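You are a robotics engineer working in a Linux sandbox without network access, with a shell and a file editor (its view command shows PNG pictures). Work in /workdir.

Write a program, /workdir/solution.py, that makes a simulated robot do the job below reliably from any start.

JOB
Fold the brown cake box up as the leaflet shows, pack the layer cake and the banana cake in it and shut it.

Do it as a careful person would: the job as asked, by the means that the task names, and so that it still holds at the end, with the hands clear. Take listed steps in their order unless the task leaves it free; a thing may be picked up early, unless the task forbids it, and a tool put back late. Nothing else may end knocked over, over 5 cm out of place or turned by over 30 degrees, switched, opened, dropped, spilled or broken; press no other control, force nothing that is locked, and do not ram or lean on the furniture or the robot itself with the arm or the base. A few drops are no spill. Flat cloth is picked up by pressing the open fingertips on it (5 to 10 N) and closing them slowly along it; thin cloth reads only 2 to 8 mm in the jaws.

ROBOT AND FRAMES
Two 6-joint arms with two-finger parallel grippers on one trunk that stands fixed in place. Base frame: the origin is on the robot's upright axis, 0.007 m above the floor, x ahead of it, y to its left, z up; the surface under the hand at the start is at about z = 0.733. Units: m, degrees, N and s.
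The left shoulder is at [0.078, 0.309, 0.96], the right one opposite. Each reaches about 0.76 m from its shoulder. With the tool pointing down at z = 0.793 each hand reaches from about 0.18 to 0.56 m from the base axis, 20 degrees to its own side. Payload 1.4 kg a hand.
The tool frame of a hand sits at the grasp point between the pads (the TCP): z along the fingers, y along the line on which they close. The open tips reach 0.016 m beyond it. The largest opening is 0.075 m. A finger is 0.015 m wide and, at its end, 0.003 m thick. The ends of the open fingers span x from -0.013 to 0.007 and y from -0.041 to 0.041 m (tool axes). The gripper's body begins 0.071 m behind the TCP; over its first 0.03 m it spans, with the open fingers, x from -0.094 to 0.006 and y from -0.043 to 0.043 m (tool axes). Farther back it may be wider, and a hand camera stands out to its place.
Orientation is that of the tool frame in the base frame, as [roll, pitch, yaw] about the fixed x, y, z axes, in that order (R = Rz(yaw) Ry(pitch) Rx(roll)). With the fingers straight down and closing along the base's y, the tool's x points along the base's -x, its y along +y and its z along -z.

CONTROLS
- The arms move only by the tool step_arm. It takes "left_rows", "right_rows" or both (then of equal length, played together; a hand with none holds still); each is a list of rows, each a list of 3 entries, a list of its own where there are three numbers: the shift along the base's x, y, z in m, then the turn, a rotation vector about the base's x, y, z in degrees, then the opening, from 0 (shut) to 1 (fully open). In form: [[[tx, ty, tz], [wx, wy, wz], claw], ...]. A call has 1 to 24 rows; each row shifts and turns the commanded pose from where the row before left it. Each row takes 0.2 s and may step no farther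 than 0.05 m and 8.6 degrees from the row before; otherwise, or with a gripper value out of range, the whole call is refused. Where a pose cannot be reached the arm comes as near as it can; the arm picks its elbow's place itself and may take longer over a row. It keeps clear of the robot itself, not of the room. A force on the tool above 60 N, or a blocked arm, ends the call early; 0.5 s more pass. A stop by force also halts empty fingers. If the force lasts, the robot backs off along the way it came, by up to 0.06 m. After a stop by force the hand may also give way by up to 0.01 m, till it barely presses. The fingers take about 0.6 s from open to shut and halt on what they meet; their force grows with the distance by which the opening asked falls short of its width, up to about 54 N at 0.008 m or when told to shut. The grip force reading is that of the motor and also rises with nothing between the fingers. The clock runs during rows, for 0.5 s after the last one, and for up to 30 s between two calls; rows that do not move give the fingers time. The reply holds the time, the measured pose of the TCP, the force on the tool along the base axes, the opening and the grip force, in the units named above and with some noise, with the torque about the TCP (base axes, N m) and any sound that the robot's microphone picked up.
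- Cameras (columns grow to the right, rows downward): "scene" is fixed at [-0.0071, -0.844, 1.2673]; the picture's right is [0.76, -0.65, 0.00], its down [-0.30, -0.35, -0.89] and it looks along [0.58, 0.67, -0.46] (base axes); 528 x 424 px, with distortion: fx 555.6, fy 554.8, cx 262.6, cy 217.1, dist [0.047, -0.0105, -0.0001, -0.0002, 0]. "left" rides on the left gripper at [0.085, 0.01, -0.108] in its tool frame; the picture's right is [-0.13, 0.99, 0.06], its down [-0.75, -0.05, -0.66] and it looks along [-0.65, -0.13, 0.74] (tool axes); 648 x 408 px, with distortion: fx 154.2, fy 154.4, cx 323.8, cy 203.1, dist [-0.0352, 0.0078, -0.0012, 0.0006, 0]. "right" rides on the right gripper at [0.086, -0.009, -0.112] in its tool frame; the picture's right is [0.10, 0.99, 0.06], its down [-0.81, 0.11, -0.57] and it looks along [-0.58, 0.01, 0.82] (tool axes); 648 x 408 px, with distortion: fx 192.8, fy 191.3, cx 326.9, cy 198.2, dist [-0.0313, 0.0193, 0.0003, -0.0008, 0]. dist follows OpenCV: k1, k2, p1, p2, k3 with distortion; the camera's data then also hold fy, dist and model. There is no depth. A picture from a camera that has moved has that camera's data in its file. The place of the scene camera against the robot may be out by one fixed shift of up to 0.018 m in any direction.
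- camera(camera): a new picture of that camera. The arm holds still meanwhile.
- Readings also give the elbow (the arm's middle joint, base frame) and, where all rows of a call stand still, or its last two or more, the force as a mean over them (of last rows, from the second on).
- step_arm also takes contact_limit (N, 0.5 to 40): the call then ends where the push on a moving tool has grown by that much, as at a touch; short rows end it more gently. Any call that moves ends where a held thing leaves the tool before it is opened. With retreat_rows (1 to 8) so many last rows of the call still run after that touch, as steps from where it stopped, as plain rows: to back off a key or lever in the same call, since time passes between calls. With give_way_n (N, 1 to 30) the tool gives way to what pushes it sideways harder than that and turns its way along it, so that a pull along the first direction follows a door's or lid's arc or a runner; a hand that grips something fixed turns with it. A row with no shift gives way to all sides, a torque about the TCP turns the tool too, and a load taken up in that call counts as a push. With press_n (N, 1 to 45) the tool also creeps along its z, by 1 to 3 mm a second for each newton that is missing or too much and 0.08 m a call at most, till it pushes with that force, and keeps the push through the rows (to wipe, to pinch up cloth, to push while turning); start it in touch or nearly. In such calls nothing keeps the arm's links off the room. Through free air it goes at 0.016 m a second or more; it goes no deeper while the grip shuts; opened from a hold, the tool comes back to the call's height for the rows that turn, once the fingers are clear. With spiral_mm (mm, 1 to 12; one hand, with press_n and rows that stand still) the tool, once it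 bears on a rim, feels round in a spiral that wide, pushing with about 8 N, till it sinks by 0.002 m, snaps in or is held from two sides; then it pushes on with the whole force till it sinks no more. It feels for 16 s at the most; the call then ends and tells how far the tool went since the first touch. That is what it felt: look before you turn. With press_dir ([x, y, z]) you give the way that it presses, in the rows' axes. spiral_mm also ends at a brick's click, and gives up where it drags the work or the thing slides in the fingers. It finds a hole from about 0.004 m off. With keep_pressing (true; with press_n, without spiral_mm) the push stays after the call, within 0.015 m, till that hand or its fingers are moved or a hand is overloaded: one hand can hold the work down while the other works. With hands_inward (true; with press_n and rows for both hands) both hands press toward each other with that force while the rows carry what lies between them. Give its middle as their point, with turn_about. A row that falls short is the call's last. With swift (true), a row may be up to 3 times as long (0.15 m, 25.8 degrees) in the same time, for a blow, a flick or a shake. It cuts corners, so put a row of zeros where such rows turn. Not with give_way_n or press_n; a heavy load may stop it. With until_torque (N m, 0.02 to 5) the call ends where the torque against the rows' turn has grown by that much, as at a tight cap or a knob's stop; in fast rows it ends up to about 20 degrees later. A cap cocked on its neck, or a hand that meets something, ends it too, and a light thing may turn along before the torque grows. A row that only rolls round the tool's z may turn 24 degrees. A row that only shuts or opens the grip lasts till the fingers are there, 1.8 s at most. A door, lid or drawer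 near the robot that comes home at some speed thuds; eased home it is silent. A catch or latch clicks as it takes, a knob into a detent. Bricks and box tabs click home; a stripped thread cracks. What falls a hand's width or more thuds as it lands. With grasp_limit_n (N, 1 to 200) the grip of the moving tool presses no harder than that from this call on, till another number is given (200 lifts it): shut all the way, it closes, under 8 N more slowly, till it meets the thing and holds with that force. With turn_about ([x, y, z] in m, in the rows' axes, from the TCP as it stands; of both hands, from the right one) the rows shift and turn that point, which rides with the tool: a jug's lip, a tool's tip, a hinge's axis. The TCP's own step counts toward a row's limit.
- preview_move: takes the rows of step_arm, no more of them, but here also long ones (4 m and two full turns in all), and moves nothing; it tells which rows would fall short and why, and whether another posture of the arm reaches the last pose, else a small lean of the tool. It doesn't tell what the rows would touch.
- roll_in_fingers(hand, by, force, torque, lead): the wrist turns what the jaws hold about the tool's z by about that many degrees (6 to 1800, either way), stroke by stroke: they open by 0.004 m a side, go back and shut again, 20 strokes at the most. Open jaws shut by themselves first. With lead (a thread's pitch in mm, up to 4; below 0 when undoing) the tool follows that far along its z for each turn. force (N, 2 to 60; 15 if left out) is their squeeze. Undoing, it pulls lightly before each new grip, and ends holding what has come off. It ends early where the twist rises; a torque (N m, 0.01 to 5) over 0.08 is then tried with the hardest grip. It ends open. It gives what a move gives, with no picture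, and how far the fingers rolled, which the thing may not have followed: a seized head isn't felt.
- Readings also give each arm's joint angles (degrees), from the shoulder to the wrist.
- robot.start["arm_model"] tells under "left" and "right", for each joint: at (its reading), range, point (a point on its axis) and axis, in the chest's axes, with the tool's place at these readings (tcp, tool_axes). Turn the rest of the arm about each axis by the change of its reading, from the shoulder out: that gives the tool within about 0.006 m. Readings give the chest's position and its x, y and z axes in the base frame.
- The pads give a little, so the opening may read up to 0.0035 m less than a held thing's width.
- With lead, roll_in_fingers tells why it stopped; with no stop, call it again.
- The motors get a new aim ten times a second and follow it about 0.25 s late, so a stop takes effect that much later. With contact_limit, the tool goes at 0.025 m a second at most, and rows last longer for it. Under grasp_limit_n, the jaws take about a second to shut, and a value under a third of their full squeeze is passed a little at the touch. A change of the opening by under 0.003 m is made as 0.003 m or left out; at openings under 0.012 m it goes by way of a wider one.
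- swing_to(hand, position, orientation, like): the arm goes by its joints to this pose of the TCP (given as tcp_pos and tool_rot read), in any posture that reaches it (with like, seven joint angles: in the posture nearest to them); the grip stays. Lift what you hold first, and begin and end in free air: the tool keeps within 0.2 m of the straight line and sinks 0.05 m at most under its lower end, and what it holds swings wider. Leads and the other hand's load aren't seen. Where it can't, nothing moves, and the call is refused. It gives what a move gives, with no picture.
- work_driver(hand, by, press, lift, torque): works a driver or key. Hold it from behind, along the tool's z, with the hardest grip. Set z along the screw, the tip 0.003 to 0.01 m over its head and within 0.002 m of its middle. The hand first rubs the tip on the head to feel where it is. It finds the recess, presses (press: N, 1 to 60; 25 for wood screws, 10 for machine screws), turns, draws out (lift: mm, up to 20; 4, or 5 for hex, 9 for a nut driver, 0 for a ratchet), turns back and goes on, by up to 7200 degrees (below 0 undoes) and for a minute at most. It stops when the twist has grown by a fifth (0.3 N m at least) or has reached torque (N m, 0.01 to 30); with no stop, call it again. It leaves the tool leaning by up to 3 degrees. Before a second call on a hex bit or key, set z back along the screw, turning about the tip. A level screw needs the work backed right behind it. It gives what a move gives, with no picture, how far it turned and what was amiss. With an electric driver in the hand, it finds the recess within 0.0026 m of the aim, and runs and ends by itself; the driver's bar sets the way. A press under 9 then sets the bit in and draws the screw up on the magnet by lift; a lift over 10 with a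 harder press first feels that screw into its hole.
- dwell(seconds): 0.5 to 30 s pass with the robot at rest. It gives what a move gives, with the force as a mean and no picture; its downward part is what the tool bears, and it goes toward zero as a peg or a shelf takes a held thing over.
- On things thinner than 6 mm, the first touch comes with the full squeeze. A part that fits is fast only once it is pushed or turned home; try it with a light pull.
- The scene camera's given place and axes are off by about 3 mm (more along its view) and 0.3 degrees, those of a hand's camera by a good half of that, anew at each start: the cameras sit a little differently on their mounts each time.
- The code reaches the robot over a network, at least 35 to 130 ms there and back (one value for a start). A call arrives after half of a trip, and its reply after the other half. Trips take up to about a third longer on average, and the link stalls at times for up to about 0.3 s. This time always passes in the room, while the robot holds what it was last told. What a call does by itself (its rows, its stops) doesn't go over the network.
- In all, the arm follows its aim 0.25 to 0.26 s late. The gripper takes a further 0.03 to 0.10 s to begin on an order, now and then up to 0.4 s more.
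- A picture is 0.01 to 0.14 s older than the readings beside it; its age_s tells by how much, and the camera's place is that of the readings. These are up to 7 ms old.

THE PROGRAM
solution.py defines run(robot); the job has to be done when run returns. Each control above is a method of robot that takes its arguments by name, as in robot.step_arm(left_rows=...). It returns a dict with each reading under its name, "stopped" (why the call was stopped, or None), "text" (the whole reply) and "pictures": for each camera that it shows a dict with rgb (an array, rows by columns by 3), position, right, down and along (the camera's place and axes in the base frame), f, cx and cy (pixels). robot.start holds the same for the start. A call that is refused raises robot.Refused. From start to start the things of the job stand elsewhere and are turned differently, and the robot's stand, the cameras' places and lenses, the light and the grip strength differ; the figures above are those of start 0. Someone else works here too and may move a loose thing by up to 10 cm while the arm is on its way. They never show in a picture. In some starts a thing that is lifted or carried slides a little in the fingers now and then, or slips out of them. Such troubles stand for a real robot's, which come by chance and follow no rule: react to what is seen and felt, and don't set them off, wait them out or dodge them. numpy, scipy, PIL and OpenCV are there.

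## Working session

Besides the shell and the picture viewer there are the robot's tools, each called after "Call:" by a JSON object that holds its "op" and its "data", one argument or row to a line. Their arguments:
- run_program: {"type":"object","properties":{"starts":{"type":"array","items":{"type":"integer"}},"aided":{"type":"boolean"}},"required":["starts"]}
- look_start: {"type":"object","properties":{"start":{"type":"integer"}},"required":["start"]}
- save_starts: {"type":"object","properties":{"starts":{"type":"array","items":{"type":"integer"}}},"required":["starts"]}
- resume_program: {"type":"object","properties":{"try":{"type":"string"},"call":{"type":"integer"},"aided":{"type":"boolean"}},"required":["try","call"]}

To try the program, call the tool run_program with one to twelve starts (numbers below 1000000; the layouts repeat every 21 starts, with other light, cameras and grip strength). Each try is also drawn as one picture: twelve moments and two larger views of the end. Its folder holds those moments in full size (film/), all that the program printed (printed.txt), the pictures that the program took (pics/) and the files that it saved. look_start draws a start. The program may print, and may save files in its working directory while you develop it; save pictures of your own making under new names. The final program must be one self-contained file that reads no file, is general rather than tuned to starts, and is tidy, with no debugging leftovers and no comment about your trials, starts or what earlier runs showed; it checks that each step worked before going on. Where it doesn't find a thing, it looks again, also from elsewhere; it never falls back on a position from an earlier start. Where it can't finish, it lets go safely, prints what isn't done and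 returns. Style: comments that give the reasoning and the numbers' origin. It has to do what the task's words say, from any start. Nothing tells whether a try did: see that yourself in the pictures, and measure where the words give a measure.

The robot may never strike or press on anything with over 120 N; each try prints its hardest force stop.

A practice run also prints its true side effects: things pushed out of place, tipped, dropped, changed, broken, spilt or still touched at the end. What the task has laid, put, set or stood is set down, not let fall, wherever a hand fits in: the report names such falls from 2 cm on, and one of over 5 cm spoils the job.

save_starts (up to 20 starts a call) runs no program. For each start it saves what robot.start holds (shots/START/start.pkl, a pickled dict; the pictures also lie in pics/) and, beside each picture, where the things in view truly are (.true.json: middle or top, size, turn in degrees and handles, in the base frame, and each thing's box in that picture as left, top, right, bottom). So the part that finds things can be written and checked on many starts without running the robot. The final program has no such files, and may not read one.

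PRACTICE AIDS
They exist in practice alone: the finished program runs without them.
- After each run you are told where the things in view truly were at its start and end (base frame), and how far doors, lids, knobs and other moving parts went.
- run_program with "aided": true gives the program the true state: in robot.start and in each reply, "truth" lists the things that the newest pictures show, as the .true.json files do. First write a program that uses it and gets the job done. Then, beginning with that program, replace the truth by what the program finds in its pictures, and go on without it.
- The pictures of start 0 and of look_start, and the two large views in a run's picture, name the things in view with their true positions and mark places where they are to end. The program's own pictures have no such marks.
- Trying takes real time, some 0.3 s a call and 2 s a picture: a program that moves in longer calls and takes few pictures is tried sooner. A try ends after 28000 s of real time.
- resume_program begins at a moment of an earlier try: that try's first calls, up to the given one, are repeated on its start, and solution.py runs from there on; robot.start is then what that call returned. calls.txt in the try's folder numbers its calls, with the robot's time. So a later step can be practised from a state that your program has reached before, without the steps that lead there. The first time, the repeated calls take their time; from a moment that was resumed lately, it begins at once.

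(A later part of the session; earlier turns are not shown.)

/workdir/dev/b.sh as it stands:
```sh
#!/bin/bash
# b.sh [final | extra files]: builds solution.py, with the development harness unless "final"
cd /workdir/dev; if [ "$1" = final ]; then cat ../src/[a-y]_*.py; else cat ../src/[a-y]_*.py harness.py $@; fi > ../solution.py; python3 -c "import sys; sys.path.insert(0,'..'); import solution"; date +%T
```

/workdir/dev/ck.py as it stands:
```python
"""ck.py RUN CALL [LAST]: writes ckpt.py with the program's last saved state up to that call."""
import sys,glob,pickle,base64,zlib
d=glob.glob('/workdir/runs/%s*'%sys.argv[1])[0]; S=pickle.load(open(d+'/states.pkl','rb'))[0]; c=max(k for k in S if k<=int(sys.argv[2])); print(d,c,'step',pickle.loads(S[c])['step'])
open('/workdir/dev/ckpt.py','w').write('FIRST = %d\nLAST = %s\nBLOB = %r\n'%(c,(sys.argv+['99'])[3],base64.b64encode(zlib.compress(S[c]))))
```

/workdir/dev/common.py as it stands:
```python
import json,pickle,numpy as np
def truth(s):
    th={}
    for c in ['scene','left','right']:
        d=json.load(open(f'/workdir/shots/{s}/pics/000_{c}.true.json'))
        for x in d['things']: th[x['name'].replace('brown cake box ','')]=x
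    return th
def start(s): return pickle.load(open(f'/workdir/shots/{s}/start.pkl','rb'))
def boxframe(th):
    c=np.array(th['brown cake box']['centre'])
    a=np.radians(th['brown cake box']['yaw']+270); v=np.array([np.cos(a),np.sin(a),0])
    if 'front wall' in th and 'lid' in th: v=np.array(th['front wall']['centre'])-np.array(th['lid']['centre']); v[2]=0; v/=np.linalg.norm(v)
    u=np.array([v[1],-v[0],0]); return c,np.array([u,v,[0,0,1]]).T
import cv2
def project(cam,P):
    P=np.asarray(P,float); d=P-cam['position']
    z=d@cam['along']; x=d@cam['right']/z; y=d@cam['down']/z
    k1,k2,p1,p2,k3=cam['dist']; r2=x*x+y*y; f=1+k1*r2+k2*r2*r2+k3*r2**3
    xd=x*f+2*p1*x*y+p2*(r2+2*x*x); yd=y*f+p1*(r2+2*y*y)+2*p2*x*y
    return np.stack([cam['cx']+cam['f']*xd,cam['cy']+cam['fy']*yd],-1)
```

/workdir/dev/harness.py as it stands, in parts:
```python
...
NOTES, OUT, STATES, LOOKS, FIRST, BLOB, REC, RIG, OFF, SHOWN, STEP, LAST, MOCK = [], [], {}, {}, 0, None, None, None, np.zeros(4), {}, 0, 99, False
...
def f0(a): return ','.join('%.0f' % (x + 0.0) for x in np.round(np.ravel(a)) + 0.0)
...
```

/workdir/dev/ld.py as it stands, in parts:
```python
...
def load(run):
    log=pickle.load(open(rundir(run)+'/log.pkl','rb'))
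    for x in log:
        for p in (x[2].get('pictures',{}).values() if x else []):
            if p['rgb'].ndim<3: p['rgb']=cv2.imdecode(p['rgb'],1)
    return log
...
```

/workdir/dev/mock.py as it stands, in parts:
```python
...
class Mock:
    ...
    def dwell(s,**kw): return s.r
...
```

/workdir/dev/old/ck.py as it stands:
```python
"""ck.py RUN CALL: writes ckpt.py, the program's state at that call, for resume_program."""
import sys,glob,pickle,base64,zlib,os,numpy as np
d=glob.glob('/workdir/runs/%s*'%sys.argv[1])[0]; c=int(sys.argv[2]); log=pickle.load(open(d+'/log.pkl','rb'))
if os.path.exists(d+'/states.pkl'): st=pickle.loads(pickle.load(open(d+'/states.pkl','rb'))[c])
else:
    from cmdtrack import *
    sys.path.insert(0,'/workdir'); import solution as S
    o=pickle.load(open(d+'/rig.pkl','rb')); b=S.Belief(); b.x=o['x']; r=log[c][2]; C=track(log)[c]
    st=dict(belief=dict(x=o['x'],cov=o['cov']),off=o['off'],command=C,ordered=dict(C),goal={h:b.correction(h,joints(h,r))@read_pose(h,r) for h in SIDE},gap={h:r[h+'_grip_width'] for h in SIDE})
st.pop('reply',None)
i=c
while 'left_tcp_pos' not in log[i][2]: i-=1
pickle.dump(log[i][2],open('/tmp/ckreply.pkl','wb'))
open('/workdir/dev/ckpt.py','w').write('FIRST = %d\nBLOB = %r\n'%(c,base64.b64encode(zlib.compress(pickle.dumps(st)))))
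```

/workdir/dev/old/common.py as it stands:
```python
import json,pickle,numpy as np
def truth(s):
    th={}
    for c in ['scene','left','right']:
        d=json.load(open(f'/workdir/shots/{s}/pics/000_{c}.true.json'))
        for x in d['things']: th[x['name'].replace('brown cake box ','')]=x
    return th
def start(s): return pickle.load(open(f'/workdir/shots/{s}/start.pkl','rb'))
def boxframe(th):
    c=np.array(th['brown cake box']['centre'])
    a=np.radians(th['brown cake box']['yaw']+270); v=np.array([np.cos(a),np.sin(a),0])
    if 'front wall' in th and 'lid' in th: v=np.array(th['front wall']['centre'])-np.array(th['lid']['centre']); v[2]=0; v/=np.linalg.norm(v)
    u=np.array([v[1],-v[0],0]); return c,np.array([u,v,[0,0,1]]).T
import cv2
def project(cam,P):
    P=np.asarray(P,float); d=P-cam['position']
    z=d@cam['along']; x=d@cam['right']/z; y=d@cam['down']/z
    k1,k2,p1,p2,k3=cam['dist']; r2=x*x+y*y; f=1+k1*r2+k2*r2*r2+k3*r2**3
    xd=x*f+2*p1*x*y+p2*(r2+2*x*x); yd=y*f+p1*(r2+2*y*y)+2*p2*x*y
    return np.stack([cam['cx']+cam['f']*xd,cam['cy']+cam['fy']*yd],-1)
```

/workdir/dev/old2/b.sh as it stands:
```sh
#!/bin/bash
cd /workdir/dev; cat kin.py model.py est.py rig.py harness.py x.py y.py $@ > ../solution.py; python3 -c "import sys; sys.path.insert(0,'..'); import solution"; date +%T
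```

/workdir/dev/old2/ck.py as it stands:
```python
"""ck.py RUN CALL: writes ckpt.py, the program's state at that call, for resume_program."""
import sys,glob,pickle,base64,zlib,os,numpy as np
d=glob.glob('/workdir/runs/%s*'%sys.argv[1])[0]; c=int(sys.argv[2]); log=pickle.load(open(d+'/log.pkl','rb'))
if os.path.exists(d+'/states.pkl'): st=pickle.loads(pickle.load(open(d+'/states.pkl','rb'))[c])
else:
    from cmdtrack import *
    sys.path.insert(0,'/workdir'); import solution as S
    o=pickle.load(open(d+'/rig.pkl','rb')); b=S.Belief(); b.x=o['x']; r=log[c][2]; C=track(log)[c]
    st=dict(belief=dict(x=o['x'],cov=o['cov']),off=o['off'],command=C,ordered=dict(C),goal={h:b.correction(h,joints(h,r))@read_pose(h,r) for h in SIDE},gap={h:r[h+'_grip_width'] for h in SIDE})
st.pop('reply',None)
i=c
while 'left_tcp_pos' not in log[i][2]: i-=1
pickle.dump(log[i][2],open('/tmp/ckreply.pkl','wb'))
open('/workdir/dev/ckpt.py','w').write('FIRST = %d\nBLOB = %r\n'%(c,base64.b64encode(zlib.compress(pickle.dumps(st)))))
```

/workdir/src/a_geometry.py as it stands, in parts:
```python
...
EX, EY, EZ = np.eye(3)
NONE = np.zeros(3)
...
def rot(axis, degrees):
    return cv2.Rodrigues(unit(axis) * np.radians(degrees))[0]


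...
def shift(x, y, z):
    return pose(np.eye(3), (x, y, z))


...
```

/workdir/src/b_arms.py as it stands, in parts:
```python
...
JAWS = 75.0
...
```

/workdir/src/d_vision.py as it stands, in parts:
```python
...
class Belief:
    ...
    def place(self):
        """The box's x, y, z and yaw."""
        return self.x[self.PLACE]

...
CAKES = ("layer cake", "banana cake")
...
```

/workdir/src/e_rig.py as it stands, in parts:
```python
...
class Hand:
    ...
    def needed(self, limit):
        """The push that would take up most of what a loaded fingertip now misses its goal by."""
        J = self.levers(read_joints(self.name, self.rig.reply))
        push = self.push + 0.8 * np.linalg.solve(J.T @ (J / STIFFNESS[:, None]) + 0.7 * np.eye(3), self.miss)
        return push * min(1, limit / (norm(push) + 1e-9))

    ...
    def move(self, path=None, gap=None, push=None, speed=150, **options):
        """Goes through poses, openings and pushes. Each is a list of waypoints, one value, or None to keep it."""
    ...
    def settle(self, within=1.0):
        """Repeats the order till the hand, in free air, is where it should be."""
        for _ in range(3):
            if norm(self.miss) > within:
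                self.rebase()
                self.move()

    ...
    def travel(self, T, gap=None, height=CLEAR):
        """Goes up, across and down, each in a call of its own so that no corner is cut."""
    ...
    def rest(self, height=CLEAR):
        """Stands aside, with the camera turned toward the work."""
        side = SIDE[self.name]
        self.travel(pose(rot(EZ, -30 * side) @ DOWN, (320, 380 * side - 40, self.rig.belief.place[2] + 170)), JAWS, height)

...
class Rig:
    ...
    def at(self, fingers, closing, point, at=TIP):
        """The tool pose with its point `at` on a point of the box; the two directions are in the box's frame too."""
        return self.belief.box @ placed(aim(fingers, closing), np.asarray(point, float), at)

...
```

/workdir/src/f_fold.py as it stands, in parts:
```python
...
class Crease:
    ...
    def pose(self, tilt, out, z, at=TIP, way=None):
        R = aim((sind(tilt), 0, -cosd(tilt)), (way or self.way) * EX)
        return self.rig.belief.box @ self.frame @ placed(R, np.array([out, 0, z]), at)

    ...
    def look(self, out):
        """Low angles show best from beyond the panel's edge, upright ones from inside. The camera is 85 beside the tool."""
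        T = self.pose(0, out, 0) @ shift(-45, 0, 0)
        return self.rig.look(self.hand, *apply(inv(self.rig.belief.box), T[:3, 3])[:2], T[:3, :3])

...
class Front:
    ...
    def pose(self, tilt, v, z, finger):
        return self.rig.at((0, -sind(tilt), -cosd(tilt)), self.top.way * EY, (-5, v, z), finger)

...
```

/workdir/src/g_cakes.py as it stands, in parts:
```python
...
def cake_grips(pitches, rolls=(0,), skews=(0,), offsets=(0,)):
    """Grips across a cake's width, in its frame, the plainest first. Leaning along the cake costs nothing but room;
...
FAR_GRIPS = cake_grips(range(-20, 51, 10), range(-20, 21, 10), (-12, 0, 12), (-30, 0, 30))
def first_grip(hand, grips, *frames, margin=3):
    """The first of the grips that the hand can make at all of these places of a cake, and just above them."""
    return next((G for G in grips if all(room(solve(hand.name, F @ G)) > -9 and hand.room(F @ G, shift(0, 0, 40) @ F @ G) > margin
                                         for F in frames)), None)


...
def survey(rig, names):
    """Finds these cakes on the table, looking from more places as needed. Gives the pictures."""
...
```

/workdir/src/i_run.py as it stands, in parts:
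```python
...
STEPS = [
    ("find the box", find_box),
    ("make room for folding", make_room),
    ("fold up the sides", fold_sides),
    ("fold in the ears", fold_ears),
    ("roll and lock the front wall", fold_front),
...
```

```bash
cd /workdir/dev; export OMP_NUM_THREADS=1; ls ../runs/047_start0; cat > /tmp/g.py <<'E'
import sys; sys.path.insert(0,'/workdir/dev')
import glob,pickle,os
for d in sorted(glob.glob('/workdir/runs/%s*'%sys.argv[1])):
    if not os.path.exists(d+'/log.pkl'): continue
    L=pickle.load(open(d+'/log.pkl','rb'))
    for i,x in enumerate(L):
        if x and x[1].get('grasp_limit_n',99)<8:
            h='left' if 'left_rows' in x[1] else 'right'
            o=['%s t%.1f w%.1f %.1fN%s'%(y[0][:2],y[2]['time_s']-L[i-1][2]['time_s'],y[2][h+'_grip_width']*1e3,y[2][h+'_grip_force'],' '+str(y[2].get('heard')) if y[2].get('heard') else '') for y in L[i-1:i+4] if h+'_grip_width' in y[2]]
            print(d[-10:],i,x[1]['grasp_limit_n'],' | '.join(o), max(y[2].get(h+'_grip_force',0) for y in L if y))
E
python3 /tmp/g.py 0[34]
```

```text
calls.txt
film
film.png
log.pkl
notes.txt
pics
printed.txt
solution.py
states.pkl
034_start5 252 6 st t0.0 w9.2 11.8N | st t1.4 w9.4 5.8N | st t4.0 w9.4 6.1N | st t4.9 w40.1 0.1N | st t6.3 w39.9 0.1N 51.9
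037_start5 377 3 st t0.0 w75.0 0.2N | st t2.9 w43.5 6.6N | st t4.5 w43.5 6.6N | st t7.4 w43.5 6.8N 32.2
037_start5 396 3 st t0.0 w74.5 0.1N | st t2.2 w51.2 1.7N | st t4.0 w48.6 6.0N | st t5.0 w48.6 6.4N 32.2
040_start5 389 3 st t0.0 w74.6 0.0N | st t3.5 w43.5 6.9N | st t5.1 w43.5 6.5N | st t7.9 w43.5 5.9N 15.7
043_start5 49 3 st t0.0 w63.1 0.0N | st t2.1 w48.5 1.8N | dw t3.2 w48.5 2.2N | st t4.5 w46.2 18.9N | st t5.2 w47.1 6.0N 52.6
043_start5 69 3 st t0.0 w64.8 0.0N | st t2.2 w43.7 4.9N | dw t3.2 w43.7 5.0N | st t4.0 w43.7 4.6N | st t5.8 w43.7 5.2N 52.6
043_start7 46 3 st t0.0 w65.1 0.0N | st t2.0 w46.5 3.0N | dw t3.1 w46.5 2.6N | st t4.0 w46.5 2.0N | st t5.4 w46.5 2.0N 39.4
043_start7 69 3 st t0.0 w65.1 0.1N | st t2.1 w46.5 2.6N | dw t3.2 w46.5 2.7N | st t4.0 w46.5 2.6N | st t5.4 w46.5 2.1N 39.4
044_start0 46 3 st t0.0 w66.1 0.0N | st t1.4 w56.3 2.3N | dw t2.4 w56.3 2.0N | st t3.7 w52.5 2.0N | st t5.2 w50.4 2.2N 7.5
044_start0 74 3 st t0.0 w65.8 0.1N | st t2.2 w46.2 6.7N | dw t3.3 w46.2 7.5N | st t4.0 w46.2 7.1N | st t5.1 w46.2 6.6N 7.5
044_start5 43 3 st t0.0 w63.1 0.1N | st t2.3 w49.5 6.2N | dw t3.4 w49.5 5.2N | st t4.2 w49.5 6.8N | st t5.0 w49.5 6.1N 52.9
044_start5 68 3 st t0.0 w63.1 0.0N | st t2.7 w43.5 5.7N | dw t3.7 w43.5 5.7N | st t4.5 w43.5 6.6N | st t5.5 w43.5 6.6N 52.9
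044_start5 641 3 st t0.0 w63.9 0.0N | st t2.2 w44.2 6.4N | dw t3.3 w44.2 5.7N | st t4.0 w44.2 6.2N | st t5.2 w44.2 5.6N 52.9
044_start5 668 3 st t0.0 w63.1 0.1N | st t2.7 w43.5 6.8N | dw t3.7 w43.5 5.9N | st t4.6 w43.5 5.6N | st t5.6 w43.5 6.1N 52.9
044_start7 43 3 st t0.0 w65.1 0.0N | st t2.0 w46.5 2.3N | dw t3.1 w46.5 2.6N | st t3.9 w46.5 2.2N | st t5.2 w46.5 2.5N 50.7
044_start7 62 3 st t0.0 w65.1 0.1N | st t2.0 w46.5 2.3N | dw t3.1 w46.5 2.3N | st t3.9 w46.5 3.0N | st t4.9 w46.5 1.8N 50.7
045_start7 631 3 st t0.0 w65.1 0.1N | st t2.0 w46.5 2.6N | dw t3.2 w46.5 2.7N | st t4.0 w46.9 0.1N | st t5.2 w46.5 2.5N 50.1
045_start7 655 3 st t0.0 w65.5 0.1N | st t2.2 w45.5 2.8N | dw t3.3 w46.2 5.8N | st t4.1 w46.2 5.7N | st t5.2 w46.2 5.9N 50.1
047_start0 46 3 st t0.0 w65.1 0.1N | st t1.4 w53.6 2.6N | dw t2.4 w53.6 2.6N | st t3.9 w49.3 1.1N | st t6.9 w49.0 4.6N 6.5
047_start0 65 3 st t0.0 w66.1 0.1N | st t2.7 w43.4 0.3N | dw t3.7 w42.3 6.0N crack | st t4.6 w42.3 5.7N | st t5.6 w42.3 6.5N 6.5
047_start1 50 3 st t0.0 w67.1 0.0N | st t2.7 w47.2 7.4N | dw t3.8 w47.2 6.7N | st t4.7 w47.2 6.9N | st t5.7 w47.2 6.9N 7.5
047_start1 74 3 st t0.0 w65.9 0.1N | st t2.1 w47.6 3.5N | dw t3.2 w47.6 3.3N | st t4.0 w47.6 3.0N | st t5.0 w47.6 3.2N 7.5
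047_start2 46 3 st t0.0 w66.0 0.1N | st t1.6 w54.0 6.2N | dw t2.8 w54.0 6.2N | st t4.4 w50.4 5.0N | st t5.2 w50.8 6.5N 6.9
047_start2 67 3 st t0.0 w66.0 0.1N | st t2.5 w48.4 6.6N | dw t3.6 w48.4 6.2N | st t4.4 w48.4 6.5N | st t5.5 w48.4 6.4N 6.9
047_start3 46 3 st t0.0 w64.0 0.0N | st t2.2 w42.8 4.3N | dw t3.2 w42.8 4.7N | st t4.0 w42.8 4.2N | st t6.4 w42.7 3.5N 6.6
047_start3 67 3 st t0.0 w63.0 0.1N | st t2.7 w42.7 6.5N | dw t3.8 w42.7 6.6N | st t4.6 w42.6 6.3N | st t6.4 w42.6 6.5N 6.6
047_start4 49 3 st t0.0 w63.0 0.2N | st t1.8 w49.0 4.3N | dw t2.9 w49.0 3.8N | st t4.3 w45.6 6.7N | st t5.1 w45.1 3.9N 52.7
047_start4 72 3 st t0.0 w64.0 0.0N | st t2.3 w43.0 5.5N | dw t3.4 w43.0 5.7N | st t4.4 w43.0 5.6N | st t5.4 w43.0 5.4N 52.7
047_start4 729 3 st t0.0 w63.8 0.1N | st t2.2 w42.6 4.3N | dw t3.4 w42.6 4.0N | st t4.2 w42.6 4.7N | st t5.2 w42.4 3.6N 52.7
047_start4 756 3 st t0.0 w63.6 0.0N | st t2.2 w43.0 5.4N | dw t3.4 w43.0 5.3N | st t4.2 w42.9 5.1N | st t5.2 w42.9 5.8N 52.7
047_start6 53 3 st t0.0 w64.0 0.1N | st t2.0 w43.9 8.1N | dw t3.0 w43.1 5.9N | st t3.8 w43.3 6.8N | st t5.2 w43.3 6.8N 8.1
047_start6 82 3 st t0.0 w64.0 0.0N | st t2.1 w43.3 6.6N | dw t3.2 w43.3 7.4N | st t3.9 w43.3 6.4N | st t4.7 w43.3 6.6N 8.1
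047_start6 109 3 st t0.0 w64.0 0.0N | st t2.1 w43.5 7.4N | dw t3.3 w43.5 7.0N | st t4.1 w43.3 5.9N | st t4.9 w43.3 6.0N 8.1
047_start6 138 3 st t0.0 w64.0 0.0N | st t2.2 w43.5 6.4N | dw t3.2 w43.5 6.5N | st t4.0 w43.3 6.5N | st t4.8 w43.3 6.3N 8.1
047_start6 166 3 st t0.0 w65.0 0.1N | st t2.2 w43.9 4.5N | dw t3.3 w43.9 4.1N | st t4.0 w43.9 4.7N | st t4.8 w43.9 3.5N 8.1
047_start6 199 3 st t0.0 w63.8 0.0N | st t2.2 w43.3 6.9N | dw t3.2 w43.3 7.1N | st t4.7 w43.5 6.3N | st t5.5 w43.5 6.0N 8.1
047_start6 228 3 st t0.0 w64.6 0.1N | st t2.1 w43.7 5.2N | dw t3.2 w43.5 5.6N | st t4.0 w43.5 5.2N | st t4.7 w43.5 5.2N 8.1
```

```bash
cd /workdir/dev; export OMP_NUM_THREADS=1; python3 - <<'E'
from ld import *
for run,idx in (('047_start0',(62,65,66,67,79)),('044_start0',(70,74,75))):
    L=load(run)
    for i in idx:
        r=L[i][2]; print(run,i,[{k:v for k,v in x.items() if k not in('box','name')} for x in r.get('truth',[]) if 'banana' in x['name']],r.get('left_grip_width'))
print(L[75][2]['text'])
L=load('047_start0'); print(L[65][1]); print(L[65][2]['text'][-400:])
for s in range(0,8): print(s,[truth(s)[c]['size'] for c in CAKES])
E
cat ../runs/047_start0/printed.txt | head; sed -n 64,68p ../runs/047_start0/calls.txt | cut -c1-200
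```

```text
047_start0 62 [{'centre': [0.474, 0.204, 0.75], 'size': [0.128, 0.047, 0.033], 'yaw': 91.0, 'tilt': 0, 'foot_top_z': [0.733, 0.766]}] None
047_start0 65 [{'centre': [0.472, 0.204, 0.75], 'size': [0.128, 0.047, 0.033], 'yaw': 90.0, 'tilt': 0, 'foot_top_z': [0.733, 0.766]}] 0.0434
047_start0 66 [{'centre': [0.472, 0.204, 0.75], 'size': [0.128, 0.047, 0.033], 'yaw': 90.0, 'tilt': 0, 'foot_top_z': [0.733, 0.766]}] 0.0423
047_start0 67 [{'centre': [0.473, 0.204, 0.757], 'size': [0.128, 0.047, 0.033], 'yaw': 90.0, 'tilt': 0, 'foot_top_z': [0.74, 0.774]}] 0.0423
047_start0 79 [{'centre': [0.6, 0.24, 0.75], 'size': [0.128, 0.047, 0.033], 'yaw': -7.0, 'tilt': 0, 'foot_top_z': [0.733, 0.766]}] None
044_start0 70 [{'centre': [0.474, 0.204, 0.75], 'size': [0.128, 0.047, 0.033], 'yaw': 91.0, 'tilt': 0, 'foot_top_z': [0.733, 0.766]}] 0.0658
044_start0 74 [{'centre': [0.473, 0.204, 0.75], 'size': [0.128, 0.047, 0.033], 'yaw': 91.0, 'tilt': 0, 'foot_top_z': [0.733, 0.766]}] 0.0462
044_start0 75 [{'centre': [0.473, 0.204, 0.75], 'size': [0.128, 0.047, 0.033], 'yaw': 91.0, 'tilt': 0, 'foot_top_z': [0.733, 0.766]}] 0.0462
time_s: 105.3
left_tcp_pos: [0.4727, 0.1955, 0.7606]
left_tool_rot: [178.8, 22.7, -91.3]
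left_wrist_force: [-1.5, 0.4, -0.2]
left_mean force: [-1.5, 0.38, 0.28]
left_wrist_torque: [-0.02, -0.01, -0.01]
left_grip_width: 0.0462
left_grip_force: 7.5
left_joint angles: [17.1, 50.8, 0.0, 82.1, 54.9, 111.4, 107.5]
left_elbow: [0.275, 0.234, 1.127]
right_tcp_pos: [0.3192, -0.4226, 0.9054]
right_tool_rot: [-177.8, -0.9, -147.2]
right_wrist_force: [2.2, -0.7, -0.1]
right_mean force: [1.57, -0.19, -0.24]
right_wrist_torque: [-0.04, 0.02, -0.01]
right_grip_width: 0.0749
right_grip_force: 0.0
right_joint angles: [-17.3, 10.2, 0.0, 110.9, 57.8, 92.1, -50.2]
right_elbow: [0.1239, -0.32, 1.2202]
chest position: [0.0, 0.0001, 0.9599]
chest axes: [[1.0, 0.0, 0.0], [0.0, 1.0, 0.0], [0.0, 0.0, 1.0]]
{'left_rows': [[[0.0, 0.0, 0.0], [0.0, 0.0, 0.0], 0.0]], 'grasp_limit_n': 3}
, -0.3]
right_mean force: [1.35, -0.09, -0.03]
right_wrist_torque: [-0.02, -0.02, 0.01]
right_grip_width: 0.0749
right_grip_force: 0.0
right_joint angles: [-17.4, 11.0, 0.0, 109.8, 58.4, 91.8, -50.1]
right_elbow: [0.1269, -0.321, 1.2189]
left joints allow a turn about the tool's z of: [240.0, 0.0]
chest position: [0.0, 0.0001, 0.9599]
chest axes: [[1.0, 0.0, 0.0], [0.0, 1.0, 0.0], [0.0, 0.0, 1.0]]
0 [[0.128, 0.047, 0.033], [0.128, 0.047, 0.033]]
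1 [[0.129, 0.048, 0.034], [0.129, 0.048, 0.034]]
2 [[0.132, 0.049, 0.031], [0.132, 0.049, 0.031]]
3 [[0.116, 0.043, 0.033], [0.116, 0.043, 0.033]]
4 [[0.121, 0.045, 0.031], [0.121, 0.045, 0.031]]
5 [[0.118, 0.044, 0.03], [0.118, 0.044, 0.03]]
6 [[0.123, 0.046, 0.033], [0.123, 0.046, 0.033]]
7 [[0.126, 0.047, 0.031], [0.126, 0.047, 0.031]]
Stopped, because the box does not look as it should. Not done: fold up the sides, fold in the ears, roll and lock the front wall, fold the wings and the flap, raise the back wall and the lid, pack the layer cake, pack the banana cake, shut the box
64 94.7 s step_arm
65 97.4 s step_arm
66 98.4 s dwell
67 99.3 s step_arm
68 100.3 s step_arm
```

```bash
cd /workdir/dev; export OMP_NUM_THREADS=1; python3 - <<'E'
import pickle,glob
for d in ('047_start4','047_start6','045_start7'):
    L=pickle.load(open('/workdir/runs/%s/log.pkl'%d,'rb')); o=[]
    for i,x in enumerate(L[:-2]):
        if not x or not L[i-1]: continue
        for h in('left','right'):
            rows=x[1].get(h+'_rows')
            if rows and x[2][h+'_grip_force']<1 and 5<rows[-1][2]*75<74 and abs(rows[-1][2]*75-round(rows[-1][2]*75))>.01:
                j=i-1
                while h+'_grip_width' not in L[j][2]: j-=1
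                o.append('%.1f>%.2f:%.1f/%d'%(L[j][2][h+'_grip_width']*1e3,rows[-1][2]*75,x[2][h+'_grip_width']*1e3,len(rows)))
    print(d,' '.join(o[:45]))
E
```

```text
047_start4 75.0>62.55:63.0/1 63.0>62.55:63.0/1 63.0>62.55:63.0/1 63.0>62.55:63.0/1 63.0>62.55:63.0/3 42.3>54.30:54.3/1 54.3>54.30:54.3/4 54.3>54.30:54.3/1 75.0>63.59:64.0/1 64.0>63.59:64.0/3 75.0>59.40:58.9/3 74.8>42.78:42.8/4 74.4>61.89:61.5/4 74.5>48.79:48.6/4 31.0>27.88:27.8/7 27.8>27.88:26.6/5 74.8>57.51:57.4/4 36.4>32.14:31.0/7 31.0>32.14:31.9/5 74.8>63.73:63.9/4 75.0>67.20:67.0/2 67.0>67.20:67.0/3 67.0>67.20:67.0/1 67.0>67.20:67.0/1 67.0>67.20:67.0/1 67.0>67.20:67.0/11 75.0>67.20:67.0/2 67.0>67.20:67.0/3 67.0>67.20:67.0/1 67.0>67.20:67.0/1 67.0>67.20:67.0/1 67.0>67.20:67.0/11 75.0>67.20:66.8/2 66.8>67.20:66.8/3 66.8>67.20:66.8/1 66.8>67.20:66.8/1 66.8>67.20:66.8/1 66.8>67.20:66.8/11 75.0>67.20:67.0/2 67.0>67.20:67.0/3 67.0>67.20:67.0/1 67.0>67.20:67.0/1 67.0>67.20:67.0/1 51.6>29.48:28.8/7 28.8>26.45:24.9/2
047_start6 75.0>64.28:64.0/1 64.0>64.28:64.0/3 43.3>55.30:55.3/1 55.3>55.30:55.3/4 55.3>55.30:55.3/1 75.0>64.28:64.0/1 64.0>64.28:64.0/3 43.3>55.30:55.3/1 55.3>55.30:55.3/4 55.3>55.30:55.3/1 75.0>63.93:64.0/1 64.0>63.93:64.0/3 43.3>55.30:55.5/1 55.5>55.30:55.5/4 55.5>55.30:55.5/1 75.0>63.93:64.0/1 64.0>63.93:64.0/1 64.0>63.93:64.0/3 43.3>55.30:55.5/1 55.5>55.30:55.5/4 55.5>55.30:55.5/1 75.0>64.62:65.0/1 65.0>64.62:65.0/3 43.9>55.90:55.9/1 55.9>55.90:55.9/4 55.9>55.90:55.9/1 74.9>63.93:63.8/1 63.8>63.93:63.8/1 63.8>63.93:63.8/1 63.8>63.93:63.8/3 43.3>55.30:55.5/1 55.5>55.30:55.5/4 55.5>55.30:55.5/1 74.7>64.28:64.6/1 64.6>64.28:64.6/3 43.5>55.50:55.7/1 55.7>55.50:55.7/4 55.7>69.70:69.5/1 69.5>69.70:69.5/4 69.5>69.70:69.5/4
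045_start7 74.5>50.25:50.0/3 50.0>46.39:44.1/4 44.1>42.42:42.3/5 74.9>67.20:66.8/2 66.8>67.20:66.8/1 66.8>67.20:66.8/3 66.8>67.20:66.8/1 66.8>67.20:66.8/1 66.8>67.20:66.8/1 66.8>67.20:66.8/11 74.9>67.20:67.5/2 67.5>67.20:67.5/1 67.5>67.20:67.5/3 67.5>67.20:67.5/1 67.5>67.20:67.5/1 67.5>67.20:67.5/1 67.5>67.20:67.5/11 74.9>67.20:67.2/2 67.2>67.20:67.2/1 67.2>67.20:67.2/3 67.2>67.20:67.2/1 67.2>67.20:67.2/1 67.2>67.20:67.2/1 67.2>51.20:51.1/3 74.5>50.32:50.4/4 50.4>28.78:28.0/7 28.0>25.81:23.8/2 74.9>67.20:66.8/3 66.8>67.20:66.8/3 66.8>67.20:66.8/1 66.8>67.20:66.8/11 74.9>67.20:66.8/3 66.8>67.20:66.8/3 66.8>67.20:66.8/1 66.8>67.20:66.8/11 74.9>67.20:66.8/4 66.8>67.20:66.8/1 66.8>67.20:66.8/3 66.8>67.20:66.8/1 66.8>51.20:51.1/3 74.5>49.51:49.3/4 49.3>28.29:27.6/7 27.6>25.37:23.8/2 74.9>67.80:68.3/4 68.3>67.80:68.3/1
```

```bash
cd /workdir/dev; export OMP_NUM_THREADS=1; cat > x.py <<'E'
def experiment(rig):
    survey(rig, CAKES); hand = rig.left; rng = np.random.default_rng(0)
    cake = rig.cakes['banana cake']; G = first_grip(hand, cake_grips([30]), cake.frame)
    hand.travel(shift(0, 0, 36) @ cake.frame @ G, JAWS); hand.settle(2); hand.move(cake.frame @ G, speed=60)
    F = lambda: rig.reply['left_grip_force']
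    for limit in (1, 1.5, 2, 3):
        o = []
        for k in range(9):
            hand.move(cake.frame @ shift(0, rng.uniform(-2, 2), 0) @ pose(rot(EZ, rng.uniform(-3, 3))) @ G, 60 + rng.uniform(0, 7), grasp_limit_n=200); t = rig.reply['time_s']; rig.heard = ''
            hand.move(gap=0, grasp_limit_n=limit); s = 't%.1f %.1f/%.1f' % (rig.reply['time_s'] - t, hand.width, F())
            rig.dwell(1); s += ' %.1f/%.1f' % (hand.width, F())
            hand.move(shift(0, 0, 15) @ hand.goal, speed=60); s += ' %.1f/%.1f z%.0f' % (hand.width, F(), 1000 * REC.th['banana cake']['centre'][2] - 750)
            hand.move(shift(0, 0, -15) @ hand.goal, speed=60); hand.move(gap=60, grasp_limit_n=200); o.append(s + rig.heard)
        print(limit, ' | '.join(o))
STEPS[1] = ('x', experiment)
E
python3 ck.py 047_start0 36 1; ./b.sh ckpt.py x.py
```

```text
/workdir/runs/047_start0 35 step 1
13:47:16
```

Call:
{"op": "resume_program", "data": {
  "try": "047_start0",
  "call": 35,
  "aided": true
}}

```text
start 0: the program ran to its end; ended at 341 s after 227 calls; force stops 0; side effects: order banana cake broken; picture: runs/048_start0/film.png
truly, at the start (base frame, m): brown cake box middle [0.466, -0.208, 0.734], turned -168.0 degrees; layer cake middle [0.714, 0.145, 0.75], turned 99.0 degrees; brown cake box inside top [0.466, -0.21, 0.736], turned -168.0 degrees; banana cake middle [0.474, 0.204, 0.75], turned 91.0 degrees; brown cake box right side middle [0.35, -0.232, 0.734], turned to 0.0 degrees (shut 90.0, open 0.0); brown cake box right front ear middle [0.329, -0.127, 0.734], turned to -0.0 degrees (shut 90.0, open 0.0); brown cake box right back ear middle [0.372, -0.338, 0.734], turned to 0.0 degrees (shut 90.0, open 0.0); brown cake box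 front wall middle [0.444, -0.102, 0.734], turned to -0.0 degrees (shut 90.0, open 0.0); brown cake box wall top middle [0.438, -0.073, 0.734], turned to -0.0 degrees (shut 90.0, open 0.0); brown cake box back wall middle [0.488, -0.315, 0.734], turned to -0.0 degrees (shut 90.0, open 0.0); brown cake box inner wall middle [0.432, -0.044, 0.734], turned to -0.0 degrees (shut 90.0, open 0.0); brown cake box right lid wing middle [0.404, -0.44, 0.734], turned to 0.0 degrees (shut 90.0, open 0.0); brown cake box left side middle [0.582, -0.185, 0.734], turned to 0.0 degrees (shut 90.0, open 0.0); brown cake box lid middle [0.509, -0.415, 0.734], turned to 0.0 degrees (shut 90.0, open 0.0); brown cake box left front ear middle [0.56, -0.079, 0.734], turned to -0.0 degrees (shut 90.0, open 0.0); brown cake box left back ear middle [0.603, -0.29, 0.734], turned to 0.0 degrees (shut 90.0, open 0.0)
truly, at the end (base frame, m): brown cake box middle [0.466, -0.208, 0.734], turned -168.0 degrees; layer cake middle [0.714, 0.145, 0.75], turned 99.0 degrees; brown cake box inside top [0.466, -0.21, 0.736], turned -168.0 degrees; banana cake middle [0.479, 0.2, 0.75], turned 91.0 degrees; brown cake box right lid wing middle [0.404, -0.44, 0.734], turned to 0.0 degrees (shut 90.0, open 0.0); brown cake box right back ear middle [0.372, -0.338, 0.734], turned to 0.0 degrees (shut 90.0, open 0.0); brown cake box lid middle [0.509, -0.415, 0.734], turned to 0.0 degrees (shut 90.0, open 0.0); brown cake box right side middle [0.35, -0.232, 0.734], turned to 0.0 degrees (shut 90.0, open 0.0); brown cake box back wall middle [0.488, -0.315, 0.734], turned to -0.0 degrees (shut 90.0, open 0.0); brown cake box lid flap middle [0.528, -0.512, 0.734], turned to 0.0 degrees (shut 90.0, open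 0.0); brown cake box right front ear middle [0.329, -0.127, 0.734], turned to -0.0 degrees (shut 90.0, open 0.0); brown cake box left lid wing middle [0.615, -0.397, 0.734], turned to 0.0 degrees (shut 90.0, open 0.0); brown cake box left back ear middle [0.603, -0.29, 0.734], turned to 0.0 degrees (shut 90.0, open 0.0); brown cake box front wall middle [0.444, -0.102, 0.734], turned to -0.0 degrees (shut 90.0, open 0.0); brown cake box left side middle [0.582, -0.185, 0.734], turned to 0.0 degrees (shut 90.0, open 0.0); brown cake box wall top middle [0.438, -0.073, 0.734], turned to -0.0 degrees (shut 90.0, open 0.0)
truly, parts that move: brown cake box right side turns from 90 (shut) to 0 (open) degrees: 0 at the start, 0 to 0 on the way, 0 at the end; brown cake box right front ear turns from 90 (shut) to 0 (open) degrees: -0 at the start, -0 to -0 on the way, -0 at the end; brown cake box right back ear turns from 90 (shut) to 0 (open) degrees: 0 at the start, 0 to 0 on the way, 0 at the end; brown cake box front wall turns from 90 (shut) to 0 (open) degrees: -0 at the start, -0 to -0 on the way, -0 at the end; brown cake box wall top turns from 90 (shut) to 0 (open) degrees: -0 at the start, -0 to -0 on the way, -0 at the end; brown cake box back wall turns from 90 (shut) to 0 (open) degrees: -0 at the start, -0 to -0 on the way, -0 at the end; brown cake box inner wall turns from 90 (shut) to 0 (open) degrees: -0 at the start, -0 to -0 on the way, -0 at the end; brown cake box right lid wing turns from 90 (shut) to 0 (open) degrees: 0 at the start, 0 to 0 on the way, 0 at the end
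1 t1.6 45.8/19.7 45.8/4.8 45.8/4.7 z12 | t2.1 45.8/4.9 45.5/5.1 45.5/4.9 z8 | t2.0 45.5/4.2 45.5/4.6 45.5/4.8 z11 | t1.7 45.5/5.0 45.5/5.2 45.5/5.0 z12 | t2.0 47.3/3.0 47.3/3.4 47.3/3.9 z10 | t2.0 45.8/3.3 45.8/2.5 45.8/3.0 z10 | t1.5 46.9/0.7 46.9/0.3 45.5/5.0 z6 | t2.7 44.8/4.7 44.8/3.9 44.8/3.7 z12 | t2.1 45.1/2.7 45.1/3.2 45.1/2.5 z8
1.5 t2.7 44.1/5.7 44.4/5.3 44.4/5.8 z10 | t1.8 44.8/3.1 44.8/2.7 44.8/3.2 z12 | t2.0 44.4/3.9 44.4/3.9 44.4/3.8 z12 | t2.2 45.1/3.8 45.1/3.7 45.1/3.3 z10 | t1.9 44.8/2.7 44.8/3.1 44.8/2.6 z12 | t1.9 45.1/2.1 45.1/2.1 45.1/2.4 z13 | t2.0 45.5/1.6 45.5/1.6 45.5/1.6 z12 | t2.2 44.4/5.6 44.4/5.4 44.4/5.3 z10 | t1.7 44.8/2.3 44.8/2.1 44.8/2.4 z10
2 t2.0 45.1/6.2 45.1/6.2 45.1/6.4 z10 | t1.6 45.1/2.3 45.1/2.5 45.1/1.1 z11 | t1.8 44.8/3.3 44.8/3.4 44.8/3.5 z12 | t3.0 42.7/5.0 43.0/5.9 43.0/5.5 z10crack | t1.9 44.4/2.7 44.4/2.7 44.4/2.4 z8 | t2.4 43.0/4.4 43.0/4.2 43.0/4.1 z10 | t1.9 44.4/0.9 44.4/1.6 44.4/1.4 z11 | t2.9 42.7/5.7 42.7/6.2 42.7/5.6 z11 | t2.1 43.4/3.0 43.4/2.8 43.4/3.0 z12
3 t2.3 42.7/6.7 42.7/6.6 42.7/6.1 z10 | t2.2 43.4/2.9 43.4/3.8 43.4/3.8 z8 | t2.2 44.1/3.4 44.1/3.4 44.1/3.7 z10 | t1.7 43.0/8.7 43.0/5.6 43.0/5.0 z12 | t2.2 43.7/2.7 43.7/2.4 43.7/1.9 z10 | t2.4 42.7/5.7 42.7/5.5 42.7/5.5 z11 | t1.9 42.0/11.6 42.0/5.8 42.0/5.6 z11 | t2.7 42.7/5.7 42.7/6.3 42.7/5.9 z9 | t2.3 42.3/3.4 42.3/3.5 42.3/3.8 z11
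The box is folded, packed and shut.
```

```bash
cd /workdir/dev; export OMP_NUM_THREADS=1; cat > x.py <<'E'
def experiment(rig):
    survey(rig, CAKES); hand = rig.left
    F = lambda: '%.1f/%.1f' % (hand.width, rig.reply['left_grip_force'])
    for name in CAKES:
        cake = rig.cakes[name]; G = first_grip(hand, FAR_GRIPS, cake.frame); print(name, cake.size, f0(10 * G[:3, 2]), f0(G[:3, 3]))
        hand.travel(shift(0, 0, 36) @ cake.frame @ G, JAWS); hand.settle(2); hand.move(cake.frame @ G, speed=60)
        for rep in range(2):
            o = []
            for g in range(50, 40, -1):
                hand.move(gap=[g + 4, g]); o.append('%d:%s' % (g, F()))
                if rig.reply['left_grip_force'] > 0.6:
                    rig.dwell(0.5); o.append(F()); z = REC.th[name]['centre'][2]
                    hand.move(shift(0, 0, 15) @ hand.goal, speed=60); o.append(F() + ' z%.0f' % (1000 * (REC.th[name]['centre'][2] - z))); hand.move(shift(0, 0, -15) @ hand.goal, speed=60)
                if rig.reply['left_grip_force'] > 6.5: break
            print(*o)
        for first in (56, 55, 54):
            o = []; hand.move(gap=first + 6)
            for g in range(first, 38, -3):
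                hand.move(gap=g); o.append('%d:%s' % (g, F()))
                if rig.reply['left_grip_force'] > 1.2: break
            rig.dwell(1); print(*o, F())
        hand.move(gap=60)
    rig.left.rest()
    hand = rig.right
    for force, d in ((8, (-30, 0, 0)), (15, (0, -30, 0)), (15, (30, 0, 0))):
        rig.look(hand); a = rig.belief.place.copy()
        hand.travel(rig.at(-EZ, EY, (-30, -60, 12)), JAWS); hand.move(shift(0, 0, -9) @ hand.goal, push=[NONE, -force * EZ])
        hand.move(shift(*d) @ hand.goal, speed=50); m = hand.miss; hand.move(push=hand.needed(force * 1.5)); m2 = hand.miss; hand.move(push=NONE); rig.look(hand); print('drag', force, d, f0(m), f0(m2), f0(rig.belief.place - a))
STEPS[1] = ('x', experiment)
E
python3 ck.py 047_start4 36 1; ./b.sh ckpt.py x.py
```

```text
/workdir/runs/047_start4 35 step 1
13:53:10
```

Call:
{"op": "resume_program", "data": {
  "try": "047_start4",
  "call": 35,
  "aided": true
}}

```text
start 4: the program ran to its end; ended at 291 s after 204 calls; force stops 0; side effects: order layer cake broken; order banana cake broken; picture: runs/049_start4/film.png
truly, at the start (base frame, m): brown cake box middle [0.497, -0.177, 0.749], turned 174.0 degrees; layer cake middle [0.594, 0.111, 0.763], turned -118.0 degrees; brown cake box inside top [0.497, -0.178, 0.75], turned 174.0 degrees; banana cake middle [0.424, 0.081, 0.763], turned 56.0 degrees; brown cake box right side middle [0.38, -0.165, 0.749], turned to 0.0 degrees (shut 90.0, open 0.0); brown cake box right back ear middle [0.369, -0.272, 0.749], turned to 0.0 degrees (shut 90.0, open 0.0); brown cake box right front ear middle [0.39, -0.058, 0.749], turned to -0.0 degrees (shut 90.0, open 0.0); brown cake box back wall middle [0.487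, -0.284, 0.749], turned to -0.0 degrees (shut 90.0, open 0.0); brown cake box right lid wing middle [0.369, -0.38, 0.749], turned to 0.0 degrees (shut 90.0, open 0.0); brown cake box front wall middle [0.508, -0.069, 0.749], turned to -0.0 degrees (shut 90.0, open 0.0); brown cake box wall top middle [0.511, -0.039, 0.749], turned to -0.0 degrees (shut 90.0, open 0.0); brown cake box lid middle [0.477, -0.387, 0.749], turned to 0.0 degrees (shut 90.0, open 0.0); brown cake box inner wall middle [0.514, -0.01, 0.749], turned to -0.0 degrees (shut 90.0, open 0.0); brown cake box left side middle [0.615, -0.188, 0.749], turned to 0.0 degrees (shut 90.0, open 0.0); brown cake box left back ear middle [0.604, -0.295, 0.749], turned to 0.0 degrees (shut 90.0, open 0.0); brown cake box left front ear middle [0.625, -0.081, 0.749], turned to -0.0 degrees (shut 90.0, open 0.0)
truly, at the end (base frame, m): brown cake box middle [0.49, -0.199, 0.749], turned 174.0 degrees; layer cake middle [0.595, 0.108, 0.762], turned -115.0 degrees; brown cake box inside top [0.49, -0.201, 0.75], turned 174.0 degrees; banana cake middle [0.422, 0.083, 0.763], turned 56.0 degrees; brown cake box right lid wing middle [0.361, -0.402, 0.749], turned to 0.0 degrees (shut 90.0, open 0.0); brown cake box right back ear middle [0.361, -0.294, 0.749], turned to 0.0 degrees (shut 90.0, open 0.0); brown cake box lid middle [0.468, -0.409, 0.749], turned to -0.0 degrees (shut 90.0, open 0.0); brown cake box lid flap middle [0.458, -0.507, 0.749], turned to 0.0 degrees (shut 90.0, open 0.0); brown cake box back wall middle [0.479, -0.307, 0.749], turned to 0.0 degrees (shut 90.0, open 0.0); brown cake box right side middle [0.372, -0.187, 0.749], turned to 0.0 degrees (shut 90.0, open 0.0); brown cake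 box left lid wing middle [0.575, -0.424, 0.749], turned to 0.0 degrees (shut 90.0, open 0.0); brown cake box left back ear middle [0.596, -0.318, 0.749], turned to 0.0 degrees (shut 90.0, open 0.0); brown cake box right front ear middle [0.383, -0.08, 0.749], turned to 0.0 degrees (shut 90.0, open 0.0); brown cake box left side middle [0.607, -0.211, 0.749], turned to 0.0 degrees (shut 90.0, open 0.0); brown cake box front wall middle [0.501, -0.091, 0.749], turned to 0.0 degrees (shut 90.0, open 0.0); brown cake box wall top middle [0.504, -0.062, 0.749], turned to 0.0 degrees (shut 90.0, open 0.0)
truly, parts that move: brown cake box right side turns from 90 (shut) to 0 (open) degrees: 0 at the start, 0 to 0 on the way, 0 at the end; brown cake box right back ear turns from 90 (shut) to 0 (open) degrees: 0 at the start, 0 to 0 on the way, 0 at the end; brown cake box right front ear turns from 90 (shut) to 0 (open) degrees: -0 at the start, -0 to -0 on the way, 0 at the end; brown cake box back wall turns from 90 (shut) to 0 (open) degrees: -0 at the start, -0 to -0 on the way, 0 at the end; brown cake box right lid wing turns from 90 (shut) to 0 (open) degrees: 0 at the start, 0 to 0 on the way, 0 at the end; brown cake box front wall turns from 90 (shut) to 0 (open) degrees: -0 at the start, -0 to -0 on the way, 0 at the end; brown cake box wall top turns from 90 (shut) to 0 (open) degrees: -0 at the start, -0 to -0 on the way, 0 at the end; brown cake box lid turns from 90 (shut) to 0 (open) degrees: 0 at the start, 0 to 0 on the way, -0 at the end
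layer cake [116.56  43.24  29.61] 0,-3,-9 0,5,33
50:50.4/2.3 50.4/1.7 49.9/0.0 z0 49:49.3/2.1 49.3/1.7 49.0/0.1 z0 48:48.3/0.1 47:47.3/0.0 46:46.4/0.1 45:45.4/0.0 44:43.0/5.7 43.0/6.4 42.8/2.9 z1 43:43.7/4.5 43.7/4.2 43.2/1.4 z0 42:42.0/7.7 42.0/7.6 41.8/6.0 z0
50:49.8/0.0 49:48.8/0.0 48:47.9/0.1 47:46.8/0.1 46:45.9/1.3 45.9/0.6 45.7/0.0 z0 45:45.0/0.8 45.0/1.0 44.9/0.2 z0 44:44.1/1.4 44.1/1.3 43.9/0.9 z0 43:43.0/1.8 43.0/2.1 42.6/0.0 z0 42:42.3/2.5 42.1/2.4 42.0/1.2 z0 41:40.6/0.2
56:55.6/0.1 53:52.6/0.1 50:49.6/0.1 47:46.6/0.1 44:43.7/0.3 41:40.6/0.0 40.6/0.1
55:54.8/0.1 52:51.7/0.0 49:48.8/0.4 46:45.7/0.7 43:42.8/0.3 40:40.0/1.6 40.0/1.6
54:54.1/0.1 51:51.2/0.0 48:48.1/0.1 45:45.1/0.1 42:42.1/0.0 39:38.2/7.0 38.2/6.5
banana cake [117.49     43.585    29.84625] 0,0,-10 0,0,27
50:49.9/0.1 49:49.0/0.1 48:48.0/0.0 47:46.9/0.0 46:46.0/0.0 45:45.1/0.2 44:43.9/1.9 43.9/2.2 43.9/1.8 z1 43:43.5/3.0 43.5/2.7 43.5/3.3 z1 42:42.8/6.9 42.8/6.5 42.8/6.5 z2
50:49.8/0.1 49:48.8/0.1 48:47.9/0.0 47:46.8/0.0 46:45.7/0.0 45:44.9/0.8 44.9/0.6 44.9/0.7 z0 44:44.1/1.5 44.1/2.0 44.1/1.5 z0 43:43.3/3.3 43.3/3.0 43.3/3.3 z2 42:42.1/9.0 42.1/8.6 42.1/8.6 z2
56:56.3/0.1 53:53.2/0.1 50:50.3/0.1 47:47.3/0.5 44:44.2/0.4 41:42.0/8.6 42.0/9.4
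55:55.0/0.2 52:52.0/0.1 49:49.0/0.2 46:46.0/0.4 43:43.3/0.0 40:40.4/0.0 40.4/0.1
54:54.4/0.1 51:51.4/0.0 48:48.4/0.2 45:45.4/0.0 42:42.4/0.0 39:39.4/0.3 39.4/0.1
drag 8 (-30, 0, 0) -25,1,-2 -15,1,-2 -17,0,0,0
drag 15 (0, -30, 0) -1,-14,-4 -1,-8,-3 2,-24,0,0
drag 15 (30, 0, 0) 28,1,-3 24,1,-4 8,1,0,0
The box is folded, packed and shut.
```

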